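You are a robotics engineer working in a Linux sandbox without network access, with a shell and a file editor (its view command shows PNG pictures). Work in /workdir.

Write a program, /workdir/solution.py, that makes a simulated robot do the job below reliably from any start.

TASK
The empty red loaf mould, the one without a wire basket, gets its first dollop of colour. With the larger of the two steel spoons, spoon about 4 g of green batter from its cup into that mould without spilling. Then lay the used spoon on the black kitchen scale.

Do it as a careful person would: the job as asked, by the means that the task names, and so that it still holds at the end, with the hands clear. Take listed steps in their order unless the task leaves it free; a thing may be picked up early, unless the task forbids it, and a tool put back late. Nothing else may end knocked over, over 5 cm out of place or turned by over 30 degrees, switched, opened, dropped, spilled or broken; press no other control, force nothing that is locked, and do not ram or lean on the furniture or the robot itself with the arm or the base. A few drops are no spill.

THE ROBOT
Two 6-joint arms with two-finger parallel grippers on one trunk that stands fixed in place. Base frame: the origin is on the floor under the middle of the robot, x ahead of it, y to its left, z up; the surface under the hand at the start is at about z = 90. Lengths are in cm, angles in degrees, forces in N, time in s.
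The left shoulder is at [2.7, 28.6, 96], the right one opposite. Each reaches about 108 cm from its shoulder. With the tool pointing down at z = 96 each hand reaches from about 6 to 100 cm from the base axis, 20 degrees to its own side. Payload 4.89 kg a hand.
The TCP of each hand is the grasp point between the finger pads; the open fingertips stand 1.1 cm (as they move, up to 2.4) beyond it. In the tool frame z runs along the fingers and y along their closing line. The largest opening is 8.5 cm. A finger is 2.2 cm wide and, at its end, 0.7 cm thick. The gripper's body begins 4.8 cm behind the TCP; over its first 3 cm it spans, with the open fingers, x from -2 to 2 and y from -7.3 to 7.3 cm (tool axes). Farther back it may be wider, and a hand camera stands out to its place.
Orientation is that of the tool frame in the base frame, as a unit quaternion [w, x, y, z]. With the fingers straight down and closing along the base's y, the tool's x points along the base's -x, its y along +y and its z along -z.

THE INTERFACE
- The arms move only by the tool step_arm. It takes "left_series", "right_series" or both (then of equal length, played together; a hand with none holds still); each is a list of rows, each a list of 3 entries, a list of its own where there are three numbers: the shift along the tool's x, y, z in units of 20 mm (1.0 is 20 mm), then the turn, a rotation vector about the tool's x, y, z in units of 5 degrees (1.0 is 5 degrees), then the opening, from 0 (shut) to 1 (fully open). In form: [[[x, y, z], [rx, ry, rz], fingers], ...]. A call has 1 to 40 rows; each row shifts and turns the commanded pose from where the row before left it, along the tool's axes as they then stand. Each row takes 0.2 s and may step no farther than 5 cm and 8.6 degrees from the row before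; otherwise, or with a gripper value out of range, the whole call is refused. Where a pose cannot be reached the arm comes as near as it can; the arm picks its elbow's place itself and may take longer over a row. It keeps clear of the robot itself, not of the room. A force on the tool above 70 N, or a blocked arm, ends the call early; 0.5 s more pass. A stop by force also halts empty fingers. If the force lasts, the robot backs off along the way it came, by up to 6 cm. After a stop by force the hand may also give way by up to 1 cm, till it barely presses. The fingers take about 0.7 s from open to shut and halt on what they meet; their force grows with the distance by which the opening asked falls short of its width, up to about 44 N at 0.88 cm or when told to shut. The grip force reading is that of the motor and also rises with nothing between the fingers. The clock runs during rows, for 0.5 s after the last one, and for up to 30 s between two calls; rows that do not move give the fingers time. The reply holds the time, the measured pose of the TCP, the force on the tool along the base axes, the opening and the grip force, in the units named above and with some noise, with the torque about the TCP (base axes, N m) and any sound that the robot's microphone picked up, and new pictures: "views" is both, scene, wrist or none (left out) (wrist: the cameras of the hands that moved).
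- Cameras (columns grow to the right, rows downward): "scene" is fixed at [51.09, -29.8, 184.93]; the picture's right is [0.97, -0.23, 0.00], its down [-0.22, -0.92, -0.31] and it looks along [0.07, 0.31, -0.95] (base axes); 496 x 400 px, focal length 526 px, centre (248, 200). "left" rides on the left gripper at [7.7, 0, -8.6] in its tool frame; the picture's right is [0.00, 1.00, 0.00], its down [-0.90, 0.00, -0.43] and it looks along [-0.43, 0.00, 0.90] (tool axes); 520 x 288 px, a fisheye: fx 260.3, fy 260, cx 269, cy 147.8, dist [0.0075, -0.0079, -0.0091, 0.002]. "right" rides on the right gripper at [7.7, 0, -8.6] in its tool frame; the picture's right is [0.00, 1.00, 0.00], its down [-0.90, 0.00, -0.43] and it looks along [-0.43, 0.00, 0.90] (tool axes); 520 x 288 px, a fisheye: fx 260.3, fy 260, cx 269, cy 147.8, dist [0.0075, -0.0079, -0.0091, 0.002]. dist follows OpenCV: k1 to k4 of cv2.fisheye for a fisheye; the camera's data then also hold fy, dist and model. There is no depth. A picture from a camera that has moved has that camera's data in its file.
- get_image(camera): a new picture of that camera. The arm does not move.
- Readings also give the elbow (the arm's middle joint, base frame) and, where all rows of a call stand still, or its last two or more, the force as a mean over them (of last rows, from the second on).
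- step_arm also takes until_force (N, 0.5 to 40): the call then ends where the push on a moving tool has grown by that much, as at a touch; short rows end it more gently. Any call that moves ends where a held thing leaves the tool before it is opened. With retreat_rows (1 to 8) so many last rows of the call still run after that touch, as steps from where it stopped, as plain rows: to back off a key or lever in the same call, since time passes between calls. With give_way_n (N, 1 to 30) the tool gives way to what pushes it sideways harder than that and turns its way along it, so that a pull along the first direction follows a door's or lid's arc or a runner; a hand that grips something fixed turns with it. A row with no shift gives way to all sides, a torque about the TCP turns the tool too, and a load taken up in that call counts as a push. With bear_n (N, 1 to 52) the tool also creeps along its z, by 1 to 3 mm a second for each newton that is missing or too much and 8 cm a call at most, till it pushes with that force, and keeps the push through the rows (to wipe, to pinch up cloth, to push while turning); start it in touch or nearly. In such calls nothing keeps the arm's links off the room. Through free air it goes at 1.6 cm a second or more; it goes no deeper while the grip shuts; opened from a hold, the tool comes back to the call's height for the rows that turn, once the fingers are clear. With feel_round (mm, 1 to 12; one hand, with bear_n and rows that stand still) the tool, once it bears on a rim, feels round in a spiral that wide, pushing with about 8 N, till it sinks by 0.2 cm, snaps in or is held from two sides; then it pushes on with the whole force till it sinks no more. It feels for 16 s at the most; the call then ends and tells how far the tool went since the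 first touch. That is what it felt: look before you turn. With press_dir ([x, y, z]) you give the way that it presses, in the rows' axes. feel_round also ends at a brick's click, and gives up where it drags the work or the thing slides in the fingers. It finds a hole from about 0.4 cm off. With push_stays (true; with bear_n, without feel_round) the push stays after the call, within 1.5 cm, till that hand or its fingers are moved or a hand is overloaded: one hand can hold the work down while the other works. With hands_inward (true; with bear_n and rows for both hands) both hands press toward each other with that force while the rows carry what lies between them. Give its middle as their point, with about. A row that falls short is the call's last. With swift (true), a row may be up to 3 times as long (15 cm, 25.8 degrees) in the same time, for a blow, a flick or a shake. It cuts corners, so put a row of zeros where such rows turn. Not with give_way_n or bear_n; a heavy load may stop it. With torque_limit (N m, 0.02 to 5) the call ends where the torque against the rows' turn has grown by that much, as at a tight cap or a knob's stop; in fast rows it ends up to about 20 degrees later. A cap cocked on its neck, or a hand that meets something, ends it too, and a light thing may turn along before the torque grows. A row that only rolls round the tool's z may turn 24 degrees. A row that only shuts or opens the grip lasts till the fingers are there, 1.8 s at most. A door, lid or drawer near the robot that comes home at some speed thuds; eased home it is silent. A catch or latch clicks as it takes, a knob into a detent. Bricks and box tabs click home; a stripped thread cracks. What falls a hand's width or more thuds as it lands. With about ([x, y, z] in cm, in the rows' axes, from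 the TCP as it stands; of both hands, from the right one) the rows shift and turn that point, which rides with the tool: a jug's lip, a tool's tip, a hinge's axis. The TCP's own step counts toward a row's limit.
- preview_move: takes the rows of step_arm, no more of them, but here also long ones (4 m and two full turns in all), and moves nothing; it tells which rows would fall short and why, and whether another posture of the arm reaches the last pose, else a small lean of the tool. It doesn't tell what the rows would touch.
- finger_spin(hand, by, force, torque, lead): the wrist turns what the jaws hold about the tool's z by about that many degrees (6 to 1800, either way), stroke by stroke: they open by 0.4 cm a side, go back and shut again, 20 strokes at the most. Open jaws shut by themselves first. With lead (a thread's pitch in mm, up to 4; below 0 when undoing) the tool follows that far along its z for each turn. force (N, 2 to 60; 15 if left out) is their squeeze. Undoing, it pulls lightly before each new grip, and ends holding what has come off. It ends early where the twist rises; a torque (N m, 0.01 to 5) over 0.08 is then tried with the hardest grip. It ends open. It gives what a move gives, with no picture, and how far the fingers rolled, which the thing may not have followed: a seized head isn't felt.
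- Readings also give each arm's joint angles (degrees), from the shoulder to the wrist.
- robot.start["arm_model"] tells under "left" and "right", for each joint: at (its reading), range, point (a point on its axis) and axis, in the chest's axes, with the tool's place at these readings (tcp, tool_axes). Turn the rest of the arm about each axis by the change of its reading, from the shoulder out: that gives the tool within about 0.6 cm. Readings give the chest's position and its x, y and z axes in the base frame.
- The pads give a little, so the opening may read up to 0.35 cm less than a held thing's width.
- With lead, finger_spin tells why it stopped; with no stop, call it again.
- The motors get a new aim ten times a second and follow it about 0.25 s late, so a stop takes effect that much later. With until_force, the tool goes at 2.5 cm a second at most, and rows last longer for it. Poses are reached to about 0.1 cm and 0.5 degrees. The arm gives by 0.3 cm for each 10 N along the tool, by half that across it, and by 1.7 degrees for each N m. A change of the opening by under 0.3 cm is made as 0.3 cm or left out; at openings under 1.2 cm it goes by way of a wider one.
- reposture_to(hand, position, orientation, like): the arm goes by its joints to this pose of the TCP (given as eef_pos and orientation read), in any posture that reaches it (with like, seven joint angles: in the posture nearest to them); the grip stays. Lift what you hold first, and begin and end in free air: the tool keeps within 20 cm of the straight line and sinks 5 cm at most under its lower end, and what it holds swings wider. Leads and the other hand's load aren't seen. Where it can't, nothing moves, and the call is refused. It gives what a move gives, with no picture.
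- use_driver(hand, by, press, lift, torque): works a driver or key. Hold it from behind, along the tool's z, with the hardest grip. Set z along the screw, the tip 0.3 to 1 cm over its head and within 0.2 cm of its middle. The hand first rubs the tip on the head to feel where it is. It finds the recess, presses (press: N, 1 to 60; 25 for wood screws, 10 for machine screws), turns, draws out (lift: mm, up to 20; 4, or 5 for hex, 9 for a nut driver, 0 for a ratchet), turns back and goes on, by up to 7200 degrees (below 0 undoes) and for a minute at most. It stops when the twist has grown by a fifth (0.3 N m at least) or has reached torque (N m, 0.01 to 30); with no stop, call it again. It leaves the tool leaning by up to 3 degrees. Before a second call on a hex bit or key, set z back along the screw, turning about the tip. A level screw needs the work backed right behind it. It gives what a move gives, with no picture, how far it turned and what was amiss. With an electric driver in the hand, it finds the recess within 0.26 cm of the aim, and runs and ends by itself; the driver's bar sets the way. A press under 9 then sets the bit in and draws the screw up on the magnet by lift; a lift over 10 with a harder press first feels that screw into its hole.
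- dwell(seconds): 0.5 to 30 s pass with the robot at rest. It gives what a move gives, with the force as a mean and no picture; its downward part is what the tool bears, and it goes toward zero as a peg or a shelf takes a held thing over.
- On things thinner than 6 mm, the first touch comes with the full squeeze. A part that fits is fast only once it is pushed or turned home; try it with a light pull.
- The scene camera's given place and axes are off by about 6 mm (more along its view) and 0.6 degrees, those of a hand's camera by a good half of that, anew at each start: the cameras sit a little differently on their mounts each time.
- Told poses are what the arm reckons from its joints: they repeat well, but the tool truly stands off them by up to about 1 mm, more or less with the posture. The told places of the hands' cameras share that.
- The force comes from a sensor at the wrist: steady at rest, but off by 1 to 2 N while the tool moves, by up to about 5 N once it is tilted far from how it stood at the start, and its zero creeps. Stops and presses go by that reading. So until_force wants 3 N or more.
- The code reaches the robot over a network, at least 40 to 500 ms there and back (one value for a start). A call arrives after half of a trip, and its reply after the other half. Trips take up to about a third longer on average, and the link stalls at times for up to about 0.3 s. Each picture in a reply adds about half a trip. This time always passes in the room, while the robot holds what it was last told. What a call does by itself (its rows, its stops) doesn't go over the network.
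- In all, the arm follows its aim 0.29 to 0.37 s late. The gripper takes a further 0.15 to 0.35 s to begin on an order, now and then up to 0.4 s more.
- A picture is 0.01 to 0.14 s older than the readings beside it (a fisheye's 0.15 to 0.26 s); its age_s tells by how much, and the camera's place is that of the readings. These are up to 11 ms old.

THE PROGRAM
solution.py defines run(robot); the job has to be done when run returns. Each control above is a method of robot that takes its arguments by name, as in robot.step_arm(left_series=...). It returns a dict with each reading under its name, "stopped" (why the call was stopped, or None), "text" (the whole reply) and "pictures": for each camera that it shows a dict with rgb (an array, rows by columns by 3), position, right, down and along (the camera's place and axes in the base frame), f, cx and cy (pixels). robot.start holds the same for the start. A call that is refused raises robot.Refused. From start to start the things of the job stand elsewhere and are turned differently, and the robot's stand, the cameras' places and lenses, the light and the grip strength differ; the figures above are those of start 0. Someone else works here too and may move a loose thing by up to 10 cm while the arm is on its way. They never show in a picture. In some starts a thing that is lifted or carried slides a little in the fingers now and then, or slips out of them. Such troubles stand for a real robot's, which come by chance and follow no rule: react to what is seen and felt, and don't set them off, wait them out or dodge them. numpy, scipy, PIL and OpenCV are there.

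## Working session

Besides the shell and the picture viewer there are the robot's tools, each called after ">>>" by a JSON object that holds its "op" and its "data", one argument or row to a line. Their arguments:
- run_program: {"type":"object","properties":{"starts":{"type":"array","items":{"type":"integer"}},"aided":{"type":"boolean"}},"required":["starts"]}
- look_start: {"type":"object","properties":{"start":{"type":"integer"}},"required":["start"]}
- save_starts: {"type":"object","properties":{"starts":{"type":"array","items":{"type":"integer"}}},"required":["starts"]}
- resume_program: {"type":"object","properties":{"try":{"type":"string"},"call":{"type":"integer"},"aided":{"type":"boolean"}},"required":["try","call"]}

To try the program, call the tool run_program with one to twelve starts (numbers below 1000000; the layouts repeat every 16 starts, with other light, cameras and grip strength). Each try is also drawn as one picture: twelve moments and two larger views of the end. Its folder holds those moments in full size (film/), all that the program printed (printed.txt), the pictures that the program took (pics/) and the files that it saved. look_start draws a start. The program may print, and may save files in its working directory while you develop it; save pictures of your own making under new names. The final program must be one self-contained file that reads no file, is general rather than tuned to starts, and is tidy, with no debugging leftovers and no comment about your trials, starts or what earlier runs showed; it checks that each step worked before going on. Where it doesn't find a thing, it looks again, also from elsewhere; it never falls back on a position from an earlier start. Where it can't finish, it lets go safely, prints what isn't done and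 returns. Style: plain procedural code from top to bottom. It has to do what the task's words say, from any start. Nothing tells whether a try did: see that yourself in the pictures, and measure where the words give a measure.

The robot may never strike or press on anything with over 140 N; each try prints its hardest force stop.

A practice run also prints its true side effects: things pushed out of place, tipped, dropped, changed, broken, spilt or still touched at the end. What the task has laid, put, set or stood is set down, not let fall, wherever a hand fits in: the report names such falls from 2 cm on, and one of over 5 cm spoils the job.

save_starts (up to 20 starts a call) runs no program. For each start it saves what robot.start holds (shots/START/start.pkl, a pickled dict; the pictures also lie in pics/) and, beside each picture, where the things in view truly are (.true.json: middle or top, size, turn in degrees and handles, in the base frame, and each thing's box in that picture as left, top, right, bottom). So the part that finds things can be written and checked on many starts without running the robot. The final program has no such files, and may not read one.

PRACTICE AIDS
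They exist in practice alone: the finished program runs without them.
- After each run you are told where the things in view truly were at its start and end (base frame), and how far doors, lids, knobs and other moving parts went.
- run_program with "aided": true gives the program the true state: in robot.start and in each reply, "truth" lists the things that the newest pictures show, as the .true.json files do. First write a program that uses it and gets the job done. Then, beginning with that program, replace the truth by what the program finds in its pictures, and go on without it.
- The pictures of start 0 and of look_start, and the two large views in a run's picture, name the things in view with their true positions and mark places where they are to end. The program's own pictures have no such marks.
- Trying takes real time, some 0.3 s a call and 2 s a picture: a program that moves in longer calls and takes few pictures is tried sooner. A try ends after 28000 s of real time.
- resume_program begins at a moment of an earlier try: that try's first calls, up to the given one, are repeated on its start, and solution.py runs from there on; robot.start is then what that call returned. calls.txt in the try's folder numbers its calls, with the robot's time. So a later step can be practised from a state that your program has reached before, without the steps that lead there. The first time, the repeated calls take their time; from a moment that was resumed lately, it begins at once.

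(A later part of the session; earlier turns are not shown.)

>>> {"op": "run_program", "data": {
  "starts": [117,13,30],
  "aided": true
}}

```text
start 117: the program crashed; ended at 560 s after 144 calls; force stops 0; side effects: spoon was let fall 2 cm into its place; picture: runs/043_start117/film.png
truly, at the start (base frame, cm): spoon middle [63.6, 46.0, 90.9], turned 42.0 degrees; cup of green batter middle [63.3, 18.0, 95.0], turned -171.0 degrees; empty loaf mould middle [85.0, 5.0, 94.7], turned -90.0 degrees; kitchen scale pan top [76.8, -27.0, 91.8], turned -90.0 degrees; kitchen scale tare button middle [66.4, -32.5, 91.9], slid to -0.0 (shut 0.0, open 0.2); kitchen scale middle [75.0, -27.0, 90.9], turned -90.0 degrees
truly, at the end (base frame, cm): spoon middle [63.4, 19.2, 98.2], turned -99.0 degrees; cup of green batter middle [62.8, 16.6, 95.0], turned -177.0 degrees; empty loaf mould middle [85.0, 5.0, 94.7], turned -90.0 degrees; kitchen scale pan top [76.8, -27.0, 91.8], turned -90.0 degrees; kitchen scale tare button middle [66.4, -32.5, 91.9], slid to -0.0 (shut 0.0, open 0.2); kitchen scale middle [75.0, -27.0, 90.9], turned -90.0 degrees
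truly, parts that move: kitchen scale tare button slides from 0 (shut) to 2 (open) mm: -0 at the start, -0 to -0 on the way, -0 at the end; key of the stick blender slides from 0 (shut) to 3 (open) mm: -0 at the start, -0 to -0 on the way, -0 at the end; top left drawer unit drawer slides from 0 (shut) to 475 (open) mm: 0 at the start, 0 to 0 on the way, 0 at the end; dial turns from 0 (shut) to 355 (open) degrees: 0 at the start, 0 to 0 on the way, 0 at the end; second left drawer unit drawer slides from 0 (shut) to 475 (open) mm: 0 at the start, 0 to 0 on the way, 0 at the end
the spoon is no longer where it was seen
the spoon has slipped out of the fingers
e-0.1 s0.3 - - 1.4/-0.4 g2.5 t1; e-0.0 s0.4 0.0 0.0 0.0 g4.1 t2; e-0.0 s0.4 - - 0.0 g3.5 t2
e-0.0 s0.3 0.0 0.0 0.0 g4.6 t4; e0.0 s0.3 - - 0.0 g3.8 t4; e-0.0 s0.2 0.0 0.0 0.0 g3.8 t4
e-0.0 s0.2 - - 0.0 g6.0 t11; the spoon has slipped out of the fingers
Traceback (most recent call last):
  File "solution.py", line 584, in locate_spoon
    return locate(rig, SPOON, usable)
  File "solution.py", line 504, in locate
    raise Unfinished(f"the {thing['name']} was not found")
<run_path>.Unfinished: the large spoon was not found

During handling of the above exception, another exception occurred:

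Traceback (most recent call last):
  File "solution.py", line 1007, in run
    if rig["hold"] is None: take_spoon(rig)
                            ~~~~~~~~~~^^^^^
  File "solution.py", line 704, in take_spoon
    right_fallen_spoon(rig)
    ~~~~~~~~~~~~~~~~~~^^^^^
  File "solution.py", line 679, in right_fallen_spoon
    seen = locate_spoon(rig)
  File "solution.py", line 586, in locate_spoon
    return locate(rig, CROWDED_SPOON, usable)
  File "solution.py", line 504, in locate
    raise Unfinished(f"the {thing['name']} was not found")
<run_path>.Unfinished: the large spoon was not found

start 13: the program ran to its end; ended at 218 s after 72 calls; force stops 0; side effects: dessert spoon is still touched; something was spilt; picture: runs/043_start13/film.png
truly, at the start (base frame, cm): spoon middle [72.0, 46.1, 90.9], turned -38.0 degrees; cup of green batter middle [66.1, 12.1, 95.0], turned -167.0 degrees; empty loaf mould middle [90.0, 10.0, 94.7], turned -90.0 degrees; kitchen scale pan top [81.8, -22.0, 91.8], turned -90.0 degrees; kitchen scale tare button middle [71.4, -27.5, 91.9], slid to -0.0 (shut 0.0, open 0.2); kitchen scale middle [80.0, -22.0, 90.9], turned -90.0 degrees
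truly, at the end (base frame, cm): spoon middle [66.7, 16.0, 104.5], turned -99.0 degrees; cup of green batter middle [65.4, 8.9, 95.0], turned -173.0 degrees; empty loaf mould middle [90.0, 10.0, 94.7], turned -90.0 degrees; kitchen scale pan top [81.8, -22.0, 91.8], turned -90.0 degrees; pink spatula spoon middle [96.2, 35.8, 90.4], turned -47.0 degrees; kitchen scale middle [80.0, -22.0, 90.9], turned -90.0 degrees
truly, parts that move: kitchen scale tare button slides from 0 (shut) to 2 (open) mm: -0 at the start, -0 to -0 on the way, -0 at the end; top left drawer unit drawer slides from 0 (shut) to 475 (open) mm: 0 at the start, 0 to 0 on the way, 0 at the end
the spoon is no longer where it was seen
e0.3 s-0.2 - - 0.0 g4.3 t9; e0.3 s-0.2 0.0 0.0 0.0 g2.6 t8; e0.3 s-0.2 - - 0.0 g2.5 t8
e0.3 s-0.3 0.0 0.0 0.0 g4.1 t8; e0.3 s-0.3 - - 3.3/-0.3 g0.2 t8; e0.2 s-0.2 0.0 0.0 0.0 g2.9 t8
e0.3 s-0.3 - - 0.0 g3.7 t8; e0.2 s-0.3 0.0 0.0 0.0 g2.5 t8; e0.2 s-0.2 - - 0.0 g2.4 t8
e0.2 s-0.3 0.0 0.0 0.0 g4.2 t8; e0.2 s-0.2 - - 0.0 g2.4 t7; e0.2 s-0.2 0.0 0.0 0.0 g2.4 t8

start 30: the program ran to its end; ended at 254 s after 80 calls; force stops 0; side effects: dessert spoon is still touched; something was spilt; picture: runs/043_start30/film.png
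truly, at the start (base frame, cm): spoon middle [62.6, 52.8, 90.9], turned 127.0 degrees; cup of green batter middle [61.7, -7.0, 95.0], turned -110.0 degrees; empty loaf mould middle [88.5, 1.7, 94.7], turned -92.0 degrees; kitchen scale pan top [76.8, -27.0, 91.8], turned -90.0 degrees; kitchen scale tare button middle [66.4, -32.5, 91.9], slid to -0.0 (shut 0.0, open 0.2); kitchen scale middle [75.0, -27.0, 90.9], turned -90.0 degrees
truly, at the end (base frame, cm): spoon middle [63.2, -4.3, 104.6], turned -115.0 degrees; cup of green batter middle [60.0, -10.9, 95.0], turned -112.0 degrees; empty loaf mould middle [88.5, 1.7, 94.7], turned -92.0 degrees; kitchen scale pan top [76.8, -27.0, 91.8], turned -90.0 degrees; kitchen scale middle [75.0, -27.0, 90.9], turned -90.0 degrees; kitchen scale tare button middle [66.4, -32.5, 91.9], slid to -0.0 (shut 0.0, open 0.2)
truly, parts that move: kitchen scale tare button slides from 0 (shut) to 2 (open) mm: -0 at the start, -0 to -0 on the way, -0 at the end; top left drawer unit drawer slides from 0 (shut) to 475 (open) mm: 0 at the start, 0 to 0 on the way, 0 at the end; emulsifying disc turns from 0 (shut) to 360 (open) degrees: 0 at the start, 0 to 0 on the way, 0 at the end; second left drawer unit drawer slides from 0 (shut) to 475 (open) mm: 0 at the start, 0 to 0 on the way, 0 at the end; dial turns from 0 (shut) to 355 (open) degrees: 0 at the start, 0 to 0 on the way, 0 at the end
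e0.1 s-0.3 - - 0.0 g3.6 t3; e0.1 s-0.4 0.0 0.0 0.0 g2.2 t3; e0.1 s-0.4 - - 0.0 g2.3 t3
e0.2 s-0.4 0.0 0.0 0.0 g3.9 t3; e0.1 s-0.3 - - 0.0 g3.0 t3; e0.1 s-0.4 0.0 0.0 0.0 g2.9 t3
e0.1 s-0.3 - - 0.0 g4.0 t3; e0.1 s-0.3 0.0 0.0 4.3/-0.2 g0.4 t3; e0.2 s-0.3 - - 0.0 g3.1 t3
e0.2 s-0.3 0.0 0.0 0.0 g4.0 t3; e0.2 s-0.4 - - 0.0 g2.1 t3; e0.2 s-0.3 0.0 0.0 0.0 g2.9 t3
```

```bash
cd /workdir; cp old/v5/solution.py solution.py
```

```text
(no output)
```

```bash
cd /workdir && diff solution.py old/v5/solution.py && echo same && wc -l solution.py && cat solution.py | sed -n 1,330p
```

```text
same
915 solution.py
"""Spoons about 4 g of green batter into the empty loaf mould, then lays the spoon on the kitchen scale.

The left hand does the work. Lengths are in cm and angles in degrees. A pose is a 4 x 4 matrix; a place is
(x, y, yaw) on the counter. `rig` holds the robot, its newest reading and what is known about the things.
"""
from itertools import islice, product

import cv2
import numpy as np
from scipy import fft
from scipy.spatial.transform import Rotation

WANTED_GRAMS = 4.0
COUNTER = 90.0
WORK_AREA = np.array([75.0, 15.0]), (30, 60)  # its middle and half its size
SWEEPS = [[(70, 45), (70, 15), (72, -18)], [(68, 65), (88, 55), (88, 25), (88, -8)]]
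NOT_YET_SEEN = (-1000, 0, 0)
RIGHT_HAND_REST = np.array([36.0, -58.0, 120.0])
LIFT = 13.0  # a height that clears cup and mould
AJAR = 0.35  # the opening for going round the spoon's handle
ON_EDGES = 0.42  # the fingers stand farther apart than this on the handle's edges, and nearer on its faces
NECK = 2.1  # where the spoon is gripped, from its middle: near its centre of weight, and too narrow to creep
SMALLEST_SLIPS = np.array([0.8, 0.4, 0.8, 2, 8.5, 11.5])  # x, y, z, yaw, dip and roll that the camera can tell from none
BOWL = np.array([6.45, 0.0, 1.6])  # the middle of the bowl's rim, in the spoon's axes

# The hand in the tool's axes: its camera, balls (x, y, z, radius) that enclose it, and the hulls of a finger.
CAMERA_AT = np.array([7.7, 0.0, -8.6])
FINGER_BALLS = np.array([[0, 1.9, 1.3, 1.3], [0, 3.3, -2.2, 1.9], [0, 4.8, -5.0, 1.4], [0, 5.6, -7.1, 1.4]])
HAND_BALLS = np.vstack([FINGER_BALLS, FINGER_BALLS * [1, -1, 1, 1],
                        [0, 0, -10, 4.3], [7.7, 0, -9.5, 3.5], [0, 0, -17, 4.5], [0, 0, -24, 6]])
FINGER_HULLS = [np.array([[x, y, z] for x in (-1.1, 1.1) for y, z in ((1.5, 2.3), (2.3, 2.3), (2.8, 1), (2.9, -3), (1.5, -3))]),
                np.array([[x, y, z] for x in (-2.0, 1.6) for y, z in ((1.4, -2), (4.3, -1.9), (6.5, -7), (0, -7), (0, -4.8))])]


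class Setback(Exception):
    """A step went wrong in a way that another look and another go can mend."""


class OutOfReach(Setback):
    """The arm cannot take up a pose."""


class Unfinished(Exception):
    """The job cannot be finished."""


# ---------------------------------------------------------------- geometry

def frame(position=(0, 0, 0), yaw=0.0, pitch=0.0, roll=0.0):
    """A pose, or a stack of them; positive pitch dips the x axis."""
    angles = np.stack(np.broadcast_arrays(yaw, pitch, roll), -1)
    pose = np.zeros(np.broadcast_shapes(np.shape(position)[:-1], angles.shape[:-1]) + (4, 4))
    pose[..., :3, :3] = Rotation.from_euler("ZYX", angles, degrees=True).as_matrix()
    pose[..., :3, 3], pose[..., 3, 3] = position, 1
    return pose


def standing(place, floor=COUNTER):
    """The pose of a thing that stands at a place, or a stack of them."""
    place = np.asarray(place, float)
    return frame(place * [1, 1, 0] + [0, 0, floor], place[..., 2])


def carried(pose, points):
    """Points given in a pose's own axes, in the base frame."""
    return points @ pose[..., :3, :3].swapaxes(-1, -2) + pose[..., None, :3, 3]


def outline(corners, spacing):
    """Evenly spaced points along a polyline, and a second set a little farther along it."""
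    corners = np.asarray(corners, float)
    steps = np.diff(corners, axis=0)
    ends = np.r_[0, np.cumsum(np.linalg.norm(steps, axis=1))]
    at = np.arange(spacing / 2, ends[-1], spacing)
    piece = np.searchsorted(ends, at) - 1
    tangents = steps[piece] / np.diff(ends)[piece, None]
    points = corners[piece] + tangents * (at - ends[piece])[:, None]
    return np.stack([points, points + 0.1 * tangents])


def both_sides(corners, spacing):
    half = outline(corners, spacing)
    return np.concatenate([half, half * [1, -1, 1]], axis=1)


def half_oval(length, width, z, x=0.0, taper=0.0):
    angle = np.linspace(0, np.pi, 25)
    return np.column_stack([x + length / 2 * np.cos(angle), width / 2 * np.sin(angle) * (1 - taper * np.cos(angle)), np.full(25, z)])


def box_edges(length, width, z, corner):
    a, b = length / 2, width / 2
    ends = [outline([[x, corner - b, z], [x, b - corner, z]], 0.4) for x in (-a, a)]
    return [both_sides([[corner - a, b, z], [a - corner, b, z]], 0.6), np.concatenate(ends, axis=1)]


def patch(length, width, z, counts=(13, 5)):
    xs, ys = np.meshgrid(np.linspace(-0.5, 0.5, counts[0]) * length, np.linspace(-0.5, 0.5, counts[1]) * width)
    return np.column_stack([xs.ravel(), ys.ravel(), np.full(xs.size, z)])


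# ---------------------------------------------------------------- what the things look like
# Each has its edges, in parts that must all match, and areas that must show a certain kind of surface.

SPOON_BOWL = both_sides(half_oval(5.9, 3.8, 1.6, x=6.47, taper=0.14)[:-2], 0.25)
SPOON_HANDLE = both_sides([[-9.4, 0, 0.3], [-9.3, 0.35, 0.3], [-8.9, 0.56, 0.25], [-6.5, 0.57, 0.2], [-5, 0.52, 0.4],
                           [-3, 0.44, 0.75], [0, 0.3, 1.35], [2, 0.24, 1.7], [3, 0.27, 1.65]], 0.3)
SPOON_INSIDE = both_sides(half_oval(4.8, 2.9, 1.5, x=6.47), 0.3)[0]
SPOON_HALO = both_sides([[-11, 0, 0], [-10.5, 1.8, 0], [2, 1.8, 0], [4.5, 3.4, 0], [9, 3.2, 0], [11.2, 1.2, 0], [11.2, 0, 0]], 0.6)[0]

SPOON = dict(name="large spoon", top=1.2, yaws=range(0, 360, 4), least=0.22, edges=[SPOON_BOWL, SPOON_HANDLE],
             areas=[("steel", patch(17, 0.4, 1.2)), ("glinting", SPOON_INSIDE), ("counter", SPOON_HALO),
                    ("counter", SPOON_HALO[np.abs(SPOON_HALO[:, 0]) > 9.5])])
CUP = dict(name="cup of green batter", top=10.0, yaws=[0], least=0.3, edges=[both_sides(half_oval(8.64, 8.64, 10.0), 0.3)],
           areas=[("batter", patch(5, 5, 7.5))])
MOULD = dict(name="empty mould", top=9.5, yaws=range(0, 180, 2), least=0.45, edges=box_edges(30.8, 10.4, 9.5, 0.2),
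             areas=[("red", patch(28, 8, 9.5))])
SCALE = dict(name="kitchen scale", top=1.8, yaws=range(0, 180, 2), least=0.3, edges=box_edges(22, 17, 1.6, 2.0),
             areas=[("black", patch(19, 14, 1.8))])
CROWDED_SPOON = dict(SPOON, areas=[*SPOON["areas"][:3], ("counter", SPOON_HALO[SPOON_HALO[:, 0] < -9.5])])
OVERTURN = frame((0, 0, 1.85), roll=180)
OVERTURNED_SPOON = dict(CROWDED_SPOON, edges=[carried(OVERTURN, part) for part in SPOON["edges"]])
SPOON_ON_PAN = dict(SPOON, least=0.25, areas=[SPOON["areas"][0], ("black", SPOON_HALO[np.abs(SPOON_HALO[:, 0]) < 7])])

OPEN_PADS = np.concatenate([both_sides([[1.1, 4.97, 1], [1.1, 4.26, 1], [-1.1, 4.26, 1], [-1.1, 4.26, -2.6]], 0.15),
                            both_sides([[1.1, 4.44, 1], [1.1, 4.44, -2.6], [1.1, 4.97, -2.6], [1.1, 4.97, 1]], 0.15)], axis=1)


# ---------------------------------------------------------------- seeing

def ramp(value, zero, one):
    return np.clip((value - zero) / (one - zero), 0, 1)


def project(view, points):
    x, y, z = np.moveaxis((points - view["position"]) @ view["axes"], -1, 0)
    if "dist" in view:
        radius = np.hypot(x, y) + 1e-9
        angle = np.arctan2(radius, z)
        gain = angle * np.polyval([*view["dist"][::-1], 1], angle ** 2) / radius
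    else:
        gain = 1 / np.maximum(z, 1e-3)
    return view["cx"] + view["f"] * gain * x, view["cy"] + view.get("fy", view["f"]) * gain * y


def sample(image, u, v):
    flat = [np.asarray(c, np.float32).reshape(-1, np.shape(c)[-1]) for c in (u, v)]
    return cv2.remap(np.asarray(image, np.float32), *flat, cv2.INTER_LINEAR).reshape(np.shape(u) + image.shape[2:])


def edge_field(rgb, valid, faintest=3):
    """Per pixel the cosine and sine of twice the edge's direction, fading where the contrast is only grain."""
    smooth = cv2.GaussianBlur(np.sqrt(rgb + 4), (0, 0), 0.8)
    gx, gy = cv2.Sobel(smooth, cv2.CV_32F, 1, 0), cv2.Sobel(smooth, cv2.CV_32F, 0, 1)
    xx, yy, xy = (gx * gx).sum(-1), (gy * gy).sum(-1), (gx * gy).sum(-1)
    grain = faintest * np.median((xx + yy)[valid]) if valid.any() else 1.0
    return (np.dstack([yy - xx, -2 * xy]) * (valid / (xx + yy + grain + 1e-3))[..., None]).astype(np.float32)


def make_view(picture, hidden=None):
    """A picture with its colours balanced on the grey counter, its edges, and maps of the kinds of surface."""
    rgb = picture["rgb"].astype(np.float32)
    v, u = np.indices(rgb.shape[:2])
    valid = (np.minimum(u, u[:, ::-1]) > 1) & (np.minimum(v, v[::-1]) > 1)
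    if "dist" in picture:
        valid &= np.hypot(u - picture["cx"], v - picture["cy"]) < 272
    if hidden is not None:
        valid &= ~hidden
    greys = rgb[valid & (rgb.min(-1) > 0.65 * rgb.max(-1)) & (rgb.min(-1) > 45) & (rgb.max(-1) < 240)]
    if len(greys) > 500:
        rgb = rgb * np.float32(128 / np.median(greys, axis=0))
    field = edge_field(rgb, valid)
    r, g, b = np.moveaxis(rgb, -1, 0)
    green = ramp((g - np.maximum(r, b)) / (g + 12), 0.12, 0.27)
    red = ramp((r - g) / (r + 6), 0.15, 0.3) * (b > 0.8 * g - 3)
    grey = ramp(np.ptp(rgb, axis=-1) / (rgb.max(-1) + 20), 0.33, 0.2)
    black = ramp(rgb.max(-1), 96, 64) * (1 - red)
    plain = ramp(cv2.GaussianBlur(np.linalg.norm(field, axis=-1), (0, 0), 1.5), 0.7, 0.45)
    steel = np.maximum(grey, green)
    glinting = steel * ramp(cv2.GaussianBlur(np.linalg.norm(edge_field(rgb, valid, 30), axis=-1), (0, 0), 1.5), 0.08, 0.3)
    batter = cv2.dilate(green, np.ones((15, 15))) * np.maximum(green, ramp(g, 130, 170))
    kinds = dict(green=green, batter=batter, red=red, black=black, steel=steel, glinting=glinting, counter=plain * grey * ramp(g, 30, 50))
    return dict(picture, axes=np.column_stack([picture["right"], picture["down"], picture["along"]]), rgb=rgb, field=field,
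                valid=valid.astype(np.float32), kinds={name: np.float32(kind * valid) for name, kind in kinds.items()})


def edge_match(view, edges, poses):
    """For each pose and each point of `edges`, how well the picture has an edge along it, and whether it is in sight."""
    (u, v), (u2, v2) = (project(view, carried(poses, points)) for points in edges)
    angle = 2 * np.arctan2(v2 - v, u2 - u)
    field = sample(view["field"], u, v)
    return field[..., 0] * np.cos(angle) + field[..., 1] * np.sin(angle), sample(view["valid"], u, v)


def edge_score(view, edges, poses):
    """The mean match of the edges in sight."""
    match, seen = edge_match(view, edges, poses)
    return match.mean(-1) / np.maximum(seen.mean(-1), 0.3)


def outline_score(view, parts, poses):
    """High only where every quarter of every part matches; what is out of sight counts as middling."""
    quarters = []
    for part in parts:
        match, seen = edge_match(view, part, poses)
        quarters += [piece.mean(-1) for piece in np.array_split(match + 0.3 * (1 - seen), 4, axis=-1)]
    return np.exp(np.log(np.maximum(quarters, 0.04)).mean(0))


def area_share(view, kind, points, poses):
    u, v = project(view, carried(poses, points))
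    return sample(view["kinds"][kind], u, v).mean(-1) / np.maximum(sample(view["valid"], u, v).mean(-1), 0.3)


def climb(score, start, spread, count=250):
    """The best-scoring parameters near `start` and their score, by ever narrower random search."""
    random = np.random.default_rng(0)
    best, spread = np.array(start, float), np.array(spread, float)
    for _ in range(7):
        tries = np.vstack([best, best + spread * random.normal(size=(count, len(best)))])
        scores = score(tries)
        order = np.argsort(-scores)
        best, spread = tries[order[0]], 0.35 * spread + 0.5 * tries[order[:count // 15]].std(0)
    return best, scores[order[0]]


def refine(view, thing, guess, floor=COUNTER):
    """The place near `guess` where a thing matches the view best, and how well."""
    def score(places):
        poses = standing(places, floor)
        shares = [area_share(view, kind, points, poses) for kind, points in thing["areas"]]
        return outline_score(view, thing["edges"], poses) * np.prod(shares, axis=0)

    return climb(score, guess, [0.35, 0.35, 1.5 * (len(thing["yaws"]) > 1)])


def find(view, thing, centre, reach, floor=COUNTER):
    """The three best matches of a thing within `reach` (x, y) of `centre`, as (place, score), best first."""
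    cell, size = 0.25, max(np.abs(part[0, :, :2]).max() for part in thing["edges"]) + 3
    xs, ys = (c + np.arange(-r - size, r + size, cell) for c, r in zip(centre, reach))
    grid = np.dstack([*np.meshgrid(xs, ys), np.full((len(ys), len(xs)), floor + thing["top"])])
    u, v = project(view, grid)
    valid = cv2.erode(sample(view["valid"], u, v), np.ones((5, 5))) > 0.99
    shape = [fft.next_fast_len(n) for n in valid.shape]
    edges = fft.fft2(edge_field(sample(view["rgb"], u, v), valid).view(np.complex64)[..., 0], shape)
    kinds = {kind: fft.fft2(np.where(valid, sample(view["kinds"][kind], u, v), 0.5), shape) for kind, _ in thing["areas"]}

    def correlate(spectrum, points, weights):
        stencil = np.zeros(shape, np.complex64)
        np.add.at(stencil, tuple(np.round(points[:, 1::-1].T / cell).astype(int)), weights / len(points))
        return np.maximum(fft.ifft2(spectrum * np.conj(fft.fft2(stencil))).real[:len(ys), :len(xs)], 0.01)

    best, best_yaw = np.zeros(valid.shape), np.zeros(valid.shape)
    for yaw in thing["yaws"]:
        turn = frame(yaw=yaw)
        parts = [correlate(edges, p, ((q - p) @ [10, 10j, 0]) ** 2) for p, q in (carried(turn, part) for part in thing["edges"])]
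        shares = [correlate(kinds[kind], carried(turn, points), 1.0) for kind, points in thing["areas"]]
        score = np.prod(parts, axis=0) ** (1 / len(parts)) * np.prod(shares, axis=0)
        best, best_yaw = np.maximum(best, score), np.where(score > best, yaw, best_yaw)
    best[(np.abs(grid[..., :2] - centre[:2]) > reach).any(-1)] = 0
    found = []
    for _ in range(3):
        peak = np.unravel_index(best.argmax(), best.shape)
        found.append(refine(view, thing, [*grid[peak][:2], best_yaw[peak]], floor))
        best[np.linalg.norm(grid - grid[peak], axis=-1) < 3] = 0
    return sorted(found, key=lambda match: -match[1])


# ---------------------------------------------------------------- the arm

def grasp(along, lean, flipped=False):
    """The tool's pose in the spoon's axes, with the fingertips round the handle and just off the counter."""
    tips = (along, 0, 0.2 + 1.1 * np.sin(np.radians(abs(lean))))
    return frame(tips, 180 * flipped, -lean, 180) @ frame((0, 0, -2.4))


SLANTED = grasp(NECK, 40)
FROM_ABOVE = [grasp(along, lean, flipped) for lean in (0, 20, -20) for along in (1.4, -2.6) for flipped in (False, True)]
AT_HANDLE_END = [grasp(-7, lean * side, side < 0) for lean in (30, 20, 0, -20) for side in (1, -1)]


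def raised(pose, height):
    return frame((0, 0, height)) @ pose


def tool_pose(reading, side="left"):
    pose = frame(reading[side + "_eef_pos"])
    pose[:3, :3] = Rotation.from_quat(np.roll(reading[side + "_orientation"], -1)).as_matrix()
    return pose


def arm_model(start):
    """The left arm's six moving joints, in the base frame."""
    model, moving = start["arm_model"]["left"], [0, 1, 3, 4, 5, 6]
    chest = frame(start["chest position"])
    chest[:3, :3] = np.transpose(start["chest axes"])
    tool = frame(model["tcp"])
    tool[:3, :3] = np.transpose(model["tool_axes"])
    axes = np.array(model["axis"])[moving] @ chest[:3, :3].T
    return dict(moving=moving, at=np.array(model["at"])[moving], range=np.array(model["range"])[moving], tool=chest @ tool,
                points=carried(chest, np.array(model["point"])[moving]), axes=axes / np.linalg.norm(axes, axis=1)[:, None])


def forward(arm, joints):
    """The tool's pose at these joint angles, and a point and the axis of each joint."""
    turns = Rotation.from_rotvec(arm["axes"] * (joints - arm["at"])[:, None], degrees=True).as_matrix()
    pose, points, axes = np.eye(4), [], []
    for point, axis, turn in zip(arm["points"], arm["axes"], turns):
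        points.append(pose[:3, :3] @ point + pose[:3, 3])
        axes.append(pose[:3, :3] @ axis)
        pose[:3, 3] += pose[:3, :3] @ (point - turn @ point)
        pose[:3, :3] = pose[:3, :3] @ turn
    return pose @ arm["tool"], np.array(points), np.array(axes)


def joints_for(arm, target):
    """Joint angles that reach a pose well inside their ranges and with the elbow bent, or None."""
    joints = arm["at"].copy()
    for _ in range(30):
        tool, points, axes = forward(arm, joints)
        miss = np.r_[target[:3, 3] - tool[:3, 3], 20 * Rotation.from_matrix(target[:3, :3] @ tool[:3, :3].T).as_rotvec()]
        if np.abs(miss).max() < 0.05:
            joints[5] = (joints[5] + 180) % 360 - 180
            inside = (arm["range"][:, 0] + 5 < joints) & (joints < arm["range"][:, 1] - 5)
            return joints if inside.all() and joints[2] > 14 and 12 < joints[4] < 168 else None
        jacobian = np.vstack([np.cross(axes, tool[:3, 3] - points).T, 20 * axes.T])
        change = np.degrees(np.linalg.solve(jacobian.T @ jacobian + 0.2 * np.eye(6), jacobian.T @ miss))
        joints += change * min(1, 25 / np.abs(change[:5]).max())
    return None
```

```bash
cd /workdir && sed -n 330,640p solution.py
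```

```text
def distances_beside(rig, points):
    """For the cup and for the mould, how far each point lies outside its rim as seen from above; negative inside."""
    poses = [standing(rig["places"].get(thing["name"], NOT_YET_SEEN)) for thing in (CUP, MOULD)]
    cup, mould = (carried(np.linalg.inv(pose), points)[..., :2] for pose in poses)
    beyond = np.abs(mould) - (15.2, 5.0)
    return np.array([np.linalg.norm(cup, axis=-1) - 4.3, np.linalg.norm(np.maximum(beyond, 0), axis=-1) + np.minimum(beyond.max(-1), 0)])


def clearance(rig, target):
    """The least gap of the wrist to the counter, and of hand and wrist to cup and mould; far below zero if out of reach."""
    joints = joints_for(rig["arm"], target)
    if joints is None:
        return -100.0
    inward = np.sign(HAND_BALLS[:, :3]) * [0, 1.2 * (rig["hold"] is not None), 0]
    wrist = np.linspace(*forward(rig["arm"], joints)[1][3:5], 3)
    centres = np.vstack([carried(target, HAND_BALLS[:, :3] - inward), wrist])
    radii, heights = np.r_[HAND_BALLS[:, 3], [7.5] * 3], centres[:, 2] - COUNTER
    gaps = np.hypot(distances_beside(rig, centres), np.maximum(heights - CUP["top"], 0)) - radii
    return min(gaps.min(), (heights - radii)[-3:].min())


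def rows_through(pose, targets, fingers, stride):
    rows = []
    for target in targets:
        shift = target[:3, 3] - pose[:3, 3]
        turn = Rotation.from_matrix(pose[:3, :3].T @ target[:3, :3]).as_rotvec(degrees=True)
        count = int(max(np.linalg.norm(shift) / stride, np.linalg.norm(turn) / 7.5)) + 1
        for i in range(count):
            axes = pose[:3, :3] @ Rotation.from_rotvec(turn * i / count, degrees=True).as_matrix()
            rows.append([(shift @ axes / count / 2).tolist(), (turn / count / 5).tolist(), fingers])
        pose = target
    return rows


def move(rig, targets, stride=4.0, rest=0, look=False, until_force=None):
    """Moves the left tool through poses and rests for some rows. Tells whether it ended at a touch."""
    rows = rows_through(tool_pose(rig["now"]), targets, rig["fingers"], stride)
    rows += [[[0, 0, 0], [0, 0, 0], rig["fingers"]]] * (rest + 2 * look)
    for first in range(0, len(rows), 40):
        options = {"until_force": until_force} if until_force else {}
        if look and first + 40 >= len(rows):
            options["views"] = "wrist"
        opening = rig["now"]["left_opening"]
        rig["now"] = rig["robot"].step_arm(left_series=rows[first:first + 40], **options)
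        stopped = rig["now"]["stopped"]
        if rig["hold"] is not None:
            if stopped:
                rig["now"] = rig["robot"].dwell(seconds=0.5)
            if rig["now"]["left_opening"] < 0.15:
                rig["places"][SPOON["name"]] = (tool_pose(rig["now"]) @ rig["hold"])[:3, 3] * [1, 1, 0]
                rig.update(hold=None, fallen=True)
                raise Setback("the spoon has slipped out of the fingers")
            if rig["now"]["left_opening"] < ON_EDGES <= opening:
                raise Setback("the spoon has turned on its side in the fingers")
        if stopped and until_force:
            return True
        if stopped:
            raise Setback(f"a move was stopped ({stopped})")
    return False


def travel(rig, target, look=False):
    """Goes to a pose, rising over cup and mould, and the long way round where the wrist's stop lies between."""
    arm, here = rig["arm"], tool_pose(rig["now"])
    start, end = np.array(rig["now"]["left_joint angles"])[arm["moving"]], joints_for(arm, target)
    if end is None:
        raise OutOfReach("a pose is out of reach")
    count = int(max(np.abs(end - start).max() / 6, np.linalg.norm(target[:3, 3] - here[:3, 3]) / 3)) + 1
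    shares = np.linspace(0, 1, count + 1)[:, None]
    path = frame(here[:3, 3] + shares * (target[:3, 3] - here[:3, 3]))
    if abs(end[5] - start[5]) > 70:
        path[:, :3, :3] = [forward(arm, joints)[0][:3, :3] for joints in start + shares * (end - start)]
        path[0], path[-1] = here, target
    else:
        turn = Rotation.from_matrix(target[:3, :3] @ here[:3, :3].T).as_rotvec()
        path[:, :3, :3] = Rotation.from_rotvec(shares * turn).as_matrix() @ here[:3, :3]
    low = np.array([[0, 0, 2.4]])
    if rig["hold"] is not None:
        low = np.vstack([low, carried(rig["hold"], patch(18.9, 2, 0))])
    points = carried(path, low)
    berth = 25 if target[2, 3] > COUNTER + CUP["top"] else 15
    needed = COUNTER + np.clip(berth - distances_beside(rig, points).min(0), 2.5, 13.5)
    lifts = np.maximum(needed - points[..., 2], 0).max(-1)
    lifts = np.max(lifts - 1.5 * np.abs(shares - shares.T) * count, axis=1)
    path = [raised(pose, lift) for pose, lift in zip(path, lifts)]
    move(rig, path[int(lifts[0] < 0.3):] + [target] * int(lifts[-1] > 0), look=look)
    if np.linalg.norm(tool_pose(rig["now"])[:3, 3] - target[:3, 3]) > 1.5:
        raise OutOfReach("the hand fell short of its aim")


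def set_fingers(rig, opening):
    rig["fingers"] = opening
    move(rig, [], rest=4)
    return rig["now"]["left_opening"]


# ---------------------------------------------------------------- finding the things

def measure_camera_shift(start):
    """How far the hand camera sits off its given place, in the tool's axes, from where it shows the open finger pads."""
    view, tool = make_view(start["pictures"]["left"]), tool_pose(start)
    shift, score = climb(lambda shifts: edge_score(view, OPEN_PADS, tool @ frame(-shifts)), (0, 0, 0), [0.35] * 3, count=600)
    return shift if score > 0.5 else np.zeros(3)


def hand_view(rig, hide_spoon=True):
    """The hand camera's newest picture, with the fingers and a held spoon masked."""
    if "left" not in (rig["now"].get("pictures") or {}):
        move(rig, [], look=True)
    picture, tool = dict(rig["now"]["pictures"]["left"]), tool_pose(rig["now"])
    picture["position"] = picture["position"] + tool[:3, :3] @ rig["camera_shift"]
    picture["axes"] = np.column_stack([picture["right"], picture["down"], picture["along"]])
    inward = np.array([0, (3.0 - rig["now"]["left_opening"]) / 2, 0])
    shapes = [carried(tool, (part - inward) * [1, side, 1]) for part in FINGER_HULLS for side in (-1, 1)]
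    if hide_spoon and rig["hold"] is not None:
        shapes += [carried(tool @ rig["hold"], np.vstack([SPOON_BOWL[0], [NECK, 0, 1.6]]))]
    hidden = np.zeros(picture["rgb"].shape[:2], np.uint8)
    for shape in shapes:
        cv2.fillConvexPoly(hidden, cv2.convexHull(np.column_stack(project(picture, shape)).astype(np.int32)), 1)
    return make_view(picture, cv2.dilate(hidden, np.ones((9, 9))) > 0)


def scene_view(rig):
    return make_view(rig["robot"].get_image(camera="scene")["pictures"]["scene"])


def working_yaw(rig, spot):
    """A heading for the hand over a spot: away from the shoulder, and well short of the wrist's stop."""
    x, y = spot[:2] - rig["arm"]["points"][0, :2]
    return np.degrees(np.arctan2(y, x)) - 25


def viewpoint(rig, thing, spot):
    """The tool pose, with a held spoon level, from which the camera sees a spot clear of fingers and spoon."""
    tool = frame(yaw=working_yaw(rig, spot)) @ (SLANTED if rig["hold"] is None else np.linalg.inv(rig["hold"]))
    sight = (-0.23, 0, 0.97) if rig["hold"] is None else (-0.22, 0.33 if spot[0] < WORK_AREA[0][0] else -0.33, 0.92)
    tool[:3, 3] = [*spot[:2], COUNTER + thing["top"]] - tool[:3, :3] @ (CAMERA_AT + 36 * np.array(sight))
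    return tool


def spots_to_search(rig, thing):
    """Where the thing was last seen, then where the scene camera shows its like, then all along the counter.
    Each spot comes with whether a good match points to it."""
    if thing["name"] in rig["places"]:
        yield rig["places"][thing["name"]], True
    for sweep in SWEEPS:
        for place, score in find(scene_view(rig), thing, *WORK_AREA):
            if score > 0.5 * thing["least"] and np.linalg.norm(place[:2] - rig["arm"]["points"][0, :2]) < 106:
                yield place, score > thing["least"]
        for spot in sweep:
            yield np.array(spot, float), False


def locate(rig, thing, usable=lambda place: True):
    """Finds a thing in the middle of the hand camera's picture and notes its place. A faint match counts only
    where another view has shown the thing well."""
    for spot, expected in spots_to_search(rig, thing):
        for _ in range(3):
            try:
                travel(rig, viewpoint(rig, thing, spot), look=True)
            except OutOfReach:
                break
            place, score = next((match for match in find(hand_view(rig), thing, spot, (16, 16)) if usable(match[0])), (spot, 0))
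            faint, off = score < thing["least"], np.linalg.norm(place[:2] - spot[:2])
            if score < 0.6 * thing["least"]:
                break
            if off < 4:
                if faint and not (expected and off < 2):
                    break
                rig["places"][thing["name"]] = place
                return place
            spot, expected = place, not faint
    raise Unfinished(f"the {thing['name']} was not found")


def still_there(rig, thing, least):
    """Checks from close by that a thing is where it was seen, and notes its place more exactly."""
    view, seen = hand_view(rig), rig["places"][thing["name"]]
    edges, spread = np.concatenate(thing["edges"], axis=1), np.array([0.3, 0.3, 1.2 * (len(thing["yaws"]) > 1)])

    def score(places):
        return edge_score(view, edges, standing(places)) - 0.02 * np.linalg.norm((places - seen) * [1, 1, 0.3], axis=1) ** 2

    place, match = climb(score, seen, spread)
    if match > least:
        rig["places"][thing["name"]] = place
    return match > least


def measure_hold(rig):
    """Notes how the spoon now sits in the fingers: it may have slid, dipped or rolled about its sloping neck."""
    view, tool = hand_view(rig, hide_spoon=False), tool_pose(rig["now"])
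    neck, likely = frame((NECK - 1, 0, 1.5), pitch=-10), np.array([0.4, 0.08, 0.25, 0.3, 5.0, 12.0])

    def holds(slips):
        return np.linalg.inv(SLANTED) @ neck @ frame(slips[..., :3], *slips[..., 3:].T) @ np.linalg.inv(neck)

    def score(slips):
        return outline_score(view, [SPOON_BOWL], tool @ holds(slips)) - 0.015 * np.log1p((slips / likely) ** 2).sum(-1)

    guesses = [rig["slip"]] + [[0, 0, 0, 0, dip, roll] for dip, roll in ((0, -15), (0, 15), (10, 0))]
    slip, match = max((climb(score, guess, likely * 0.7, count=600) for guess in guesses), key=lambda fit: fit[1])
    if match > 0.3 and (np.abs(slip - rig["slip"]) > SMALLEST_SLIPS).any():
        rig["slip"], rig["hold"] = slip, holds(slip)
    return match > 0.3


def measure_load(rig):
    """The grams of batter on the level spoon, from the size of the blob: light green, set off by its own dark reflection."""
    view, bowl = hand_view(rig, hide_spoon=False), tool_pose(rig["now"]) @ rig["hold"] @ frame(BOWL + [1, 0, 0])
    per_cm = np.ptp(project(view, carried(bowl, np.array([[0, -0.5, 0], [0, 0.5, 0]])))[0])
    light, green = cv2.GaussianBlur(np.log(view["rgb"] @ [1, 0.25, 1] + 20), (0, 0), 0.7), view["kinds"]["green"]
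    angles = np.linspace(0, 2 * np.pi, 72, endpoint=False)
    bulges = np.array([np.cos(2 * angles), np.sin(3 * angles), np.cos(4 * angles)])

    def score(ovals):
        u, v, radius = np.maximum(ovals[:, :3], 0.35).T[..., None]
        radii = radius * per_cm * (1 + np.clip(ovals[:, 3:], (-0.16, -0.06, -0.06), 0.06) @ bulges)

        def ring(image, beyond):
            return sample(image, u + (radii + beyond) * np.cos(angles), v + (radii + beyond) * np.sin(angles))

        edge = np.tanh((ring(light, -1.2) - ring(light, 1.2)) / 0.2) * ring(green, -3) * ring(green, 1.5)
        return (edge * radius ** 0.3).mean(-1)

    middles = np.column_stack(project(view, carried(bowl, patch(2.7, 1.2, 0, (28, 13)))))
    sizes = [np.array([[*middle, radius, 0, 0, 0] for middle in middles]) for radius in np.arange(0.4, 1.8, 0.05)]
    fits = [climb(score, ovals[score(ovals).argmax()], [0.7, 1.5, 0.03, 0.05, 0.02, 0.02], count=150) for ovals in sizes]
    oval, match = max(fits, key=lambda fit: fit[1])
    return float(2.68 * max(oval[2], 0.35) ** 2.5) if match > 0.45 else 0.0


# ---------------------------------------------------------------- taking the spoon

def room_to_grip(rig, place, way):
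    """The clearance of a grasp of the spoon, allowing for some error in its yaw; negative if the arm cannot do it."""
    targets = [standing(place + [0, 0, turn]) @ way for turn in (-3, 3)]
    return min(clearance(rig, pose) for pose in [*targets, raised(targets[0], LIFT)])


def can_grip_slanted(rig, place):
    """Only with the wrist on the robot's side of the spoon, clear of tall things, and on the working side of its stop."""
    off_working = (place[2] - working_yaw(rig, place) + 180) % 360 - 180
    return np.cos(np.radians(place[2])) > 0.55 and off_working < 30 and room_to_grip(rig, place, SLANTED) > 1.5


def locate_spoon(rig):
    """Looks for a spoon that the hand has room to take: lying free, or else with its bowl against another thing."""
    def usable(place):
        return any(room_to_grip(rig, place, way) > -0.5 for way in [*FROM_ABOVE, SLANTED])

    try:
        return locate(rig, SPOON, usable)
    except Unfinished:
        return locate(rig, CROWDED_SPOON, usable)


def free_places(rig, place):
    """Places on the bare counter where the spoon could lie with its handle toward the robot, nearest first."""
    views = [hand_view(rig), scene_view(rig)]
    cup, scale = (rig["places"][thing["name"]] for thing in (CUP, SCALE))
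    taken = np.vstack([carried(standing(place), SPOON_HANDLE[0]), carried(standing(cup), CUP["edges"][0][0]),
                       carried(standing(scale), SCALE["edges"][1][0])])
    grid = np.meshgrid(place[0] + np.arange(-20, 21, 2), place[1] + np.arange(-24, 25, 2), [-45, -30])
    places = np.column_stack([values.ravel() for values in grid])
    points = carried(standing(places), patch(24, 7, 0))
    local = carried(np.linalg.inv(standing(place)), points)
    bare = np.max([sample(view["kinds"]["counter"], *project(view, points)) for view in views], axis=0)
    bare[(np.abs(local[..., :2]) < (11, 3.5)).all(-1)] = 1
    inland = points[..., 0].min(-1) - taken[:, 0].min()
    cost = np.linalg.norm(places[:, :2] - place[:2], axis=1) + 150 * (1 - bare.mean(-1)) + 2 * np.maximum(2 - inland, 0)
    return [places[i] for i in np.argsort(cost) if inland[i] > -2 and bare[i].mean() > 0.7]


def ways_to_grip(rig, place):
    """The grasps that fit, best first. One from above comes with a place to lay the spoon, where the slanted one fits."""
    if can_grip_slanted(rig, place):
        yield SLANTED, place
    rooms = [min(room_to_grip(rig, place, way), 2.5) for way in FROM_ABOVE]
    goals = free_places(rig, place)[:40]
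    for index in np.argsort(np.negative(rooms), kind="stable"):
        for goal in goals if rooms[index] > -0.5 else []:
            if room_to_grip(rig, goal, FROM_ABOVE[index]) > 1.5 and all(
                    can_grip_slanted(rig, goal + [0, 0, turn]) for turn in (-5, 5)):
                yield FROM_ABOVE[index], goal
                break


def pick_up(rig, way, spoon=SPOON):
    """Grips the spoon's handle and lifts it."""
    target = standing(rig["places"][SPOON["name"]]) @ way
    travel(rig, raised(target, LIFT))
    move(rig, [raised(target, 3.5)], look=True)
    if not still_there(rig, spoon, 0.35):
        raise Setback("the spoon is no longer where it was seen")
    target = standing(rig["places"][SPOON["name"]]) @ way
    rig["grasps_tried"] += 1
    move(rig, [raised(target, 2.0), raised(target, -0.6)], stride=0.3, until_force=4)
    height = tool_pose(rig["now"])[2, 3] - target[2, 3] + 0.25
    if height > 0.6:
        raise Setback("the fingers met something above the counter")
    move(rig, [raised(target, max(height, -0.1))])
    if not ON_EDGES < set_fingers(rig, 0.0) < 1.5:
        raise Setback("the fingers did not close on the handle")
    rig.update(hold=np.linalg.inv(way), slip=np.zeros(6), grasps_tried=0)
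    move(rig, [raised(target, 1.0), raised(target, 3.0)], stride=2.0)


def set_down(rig, target):
```

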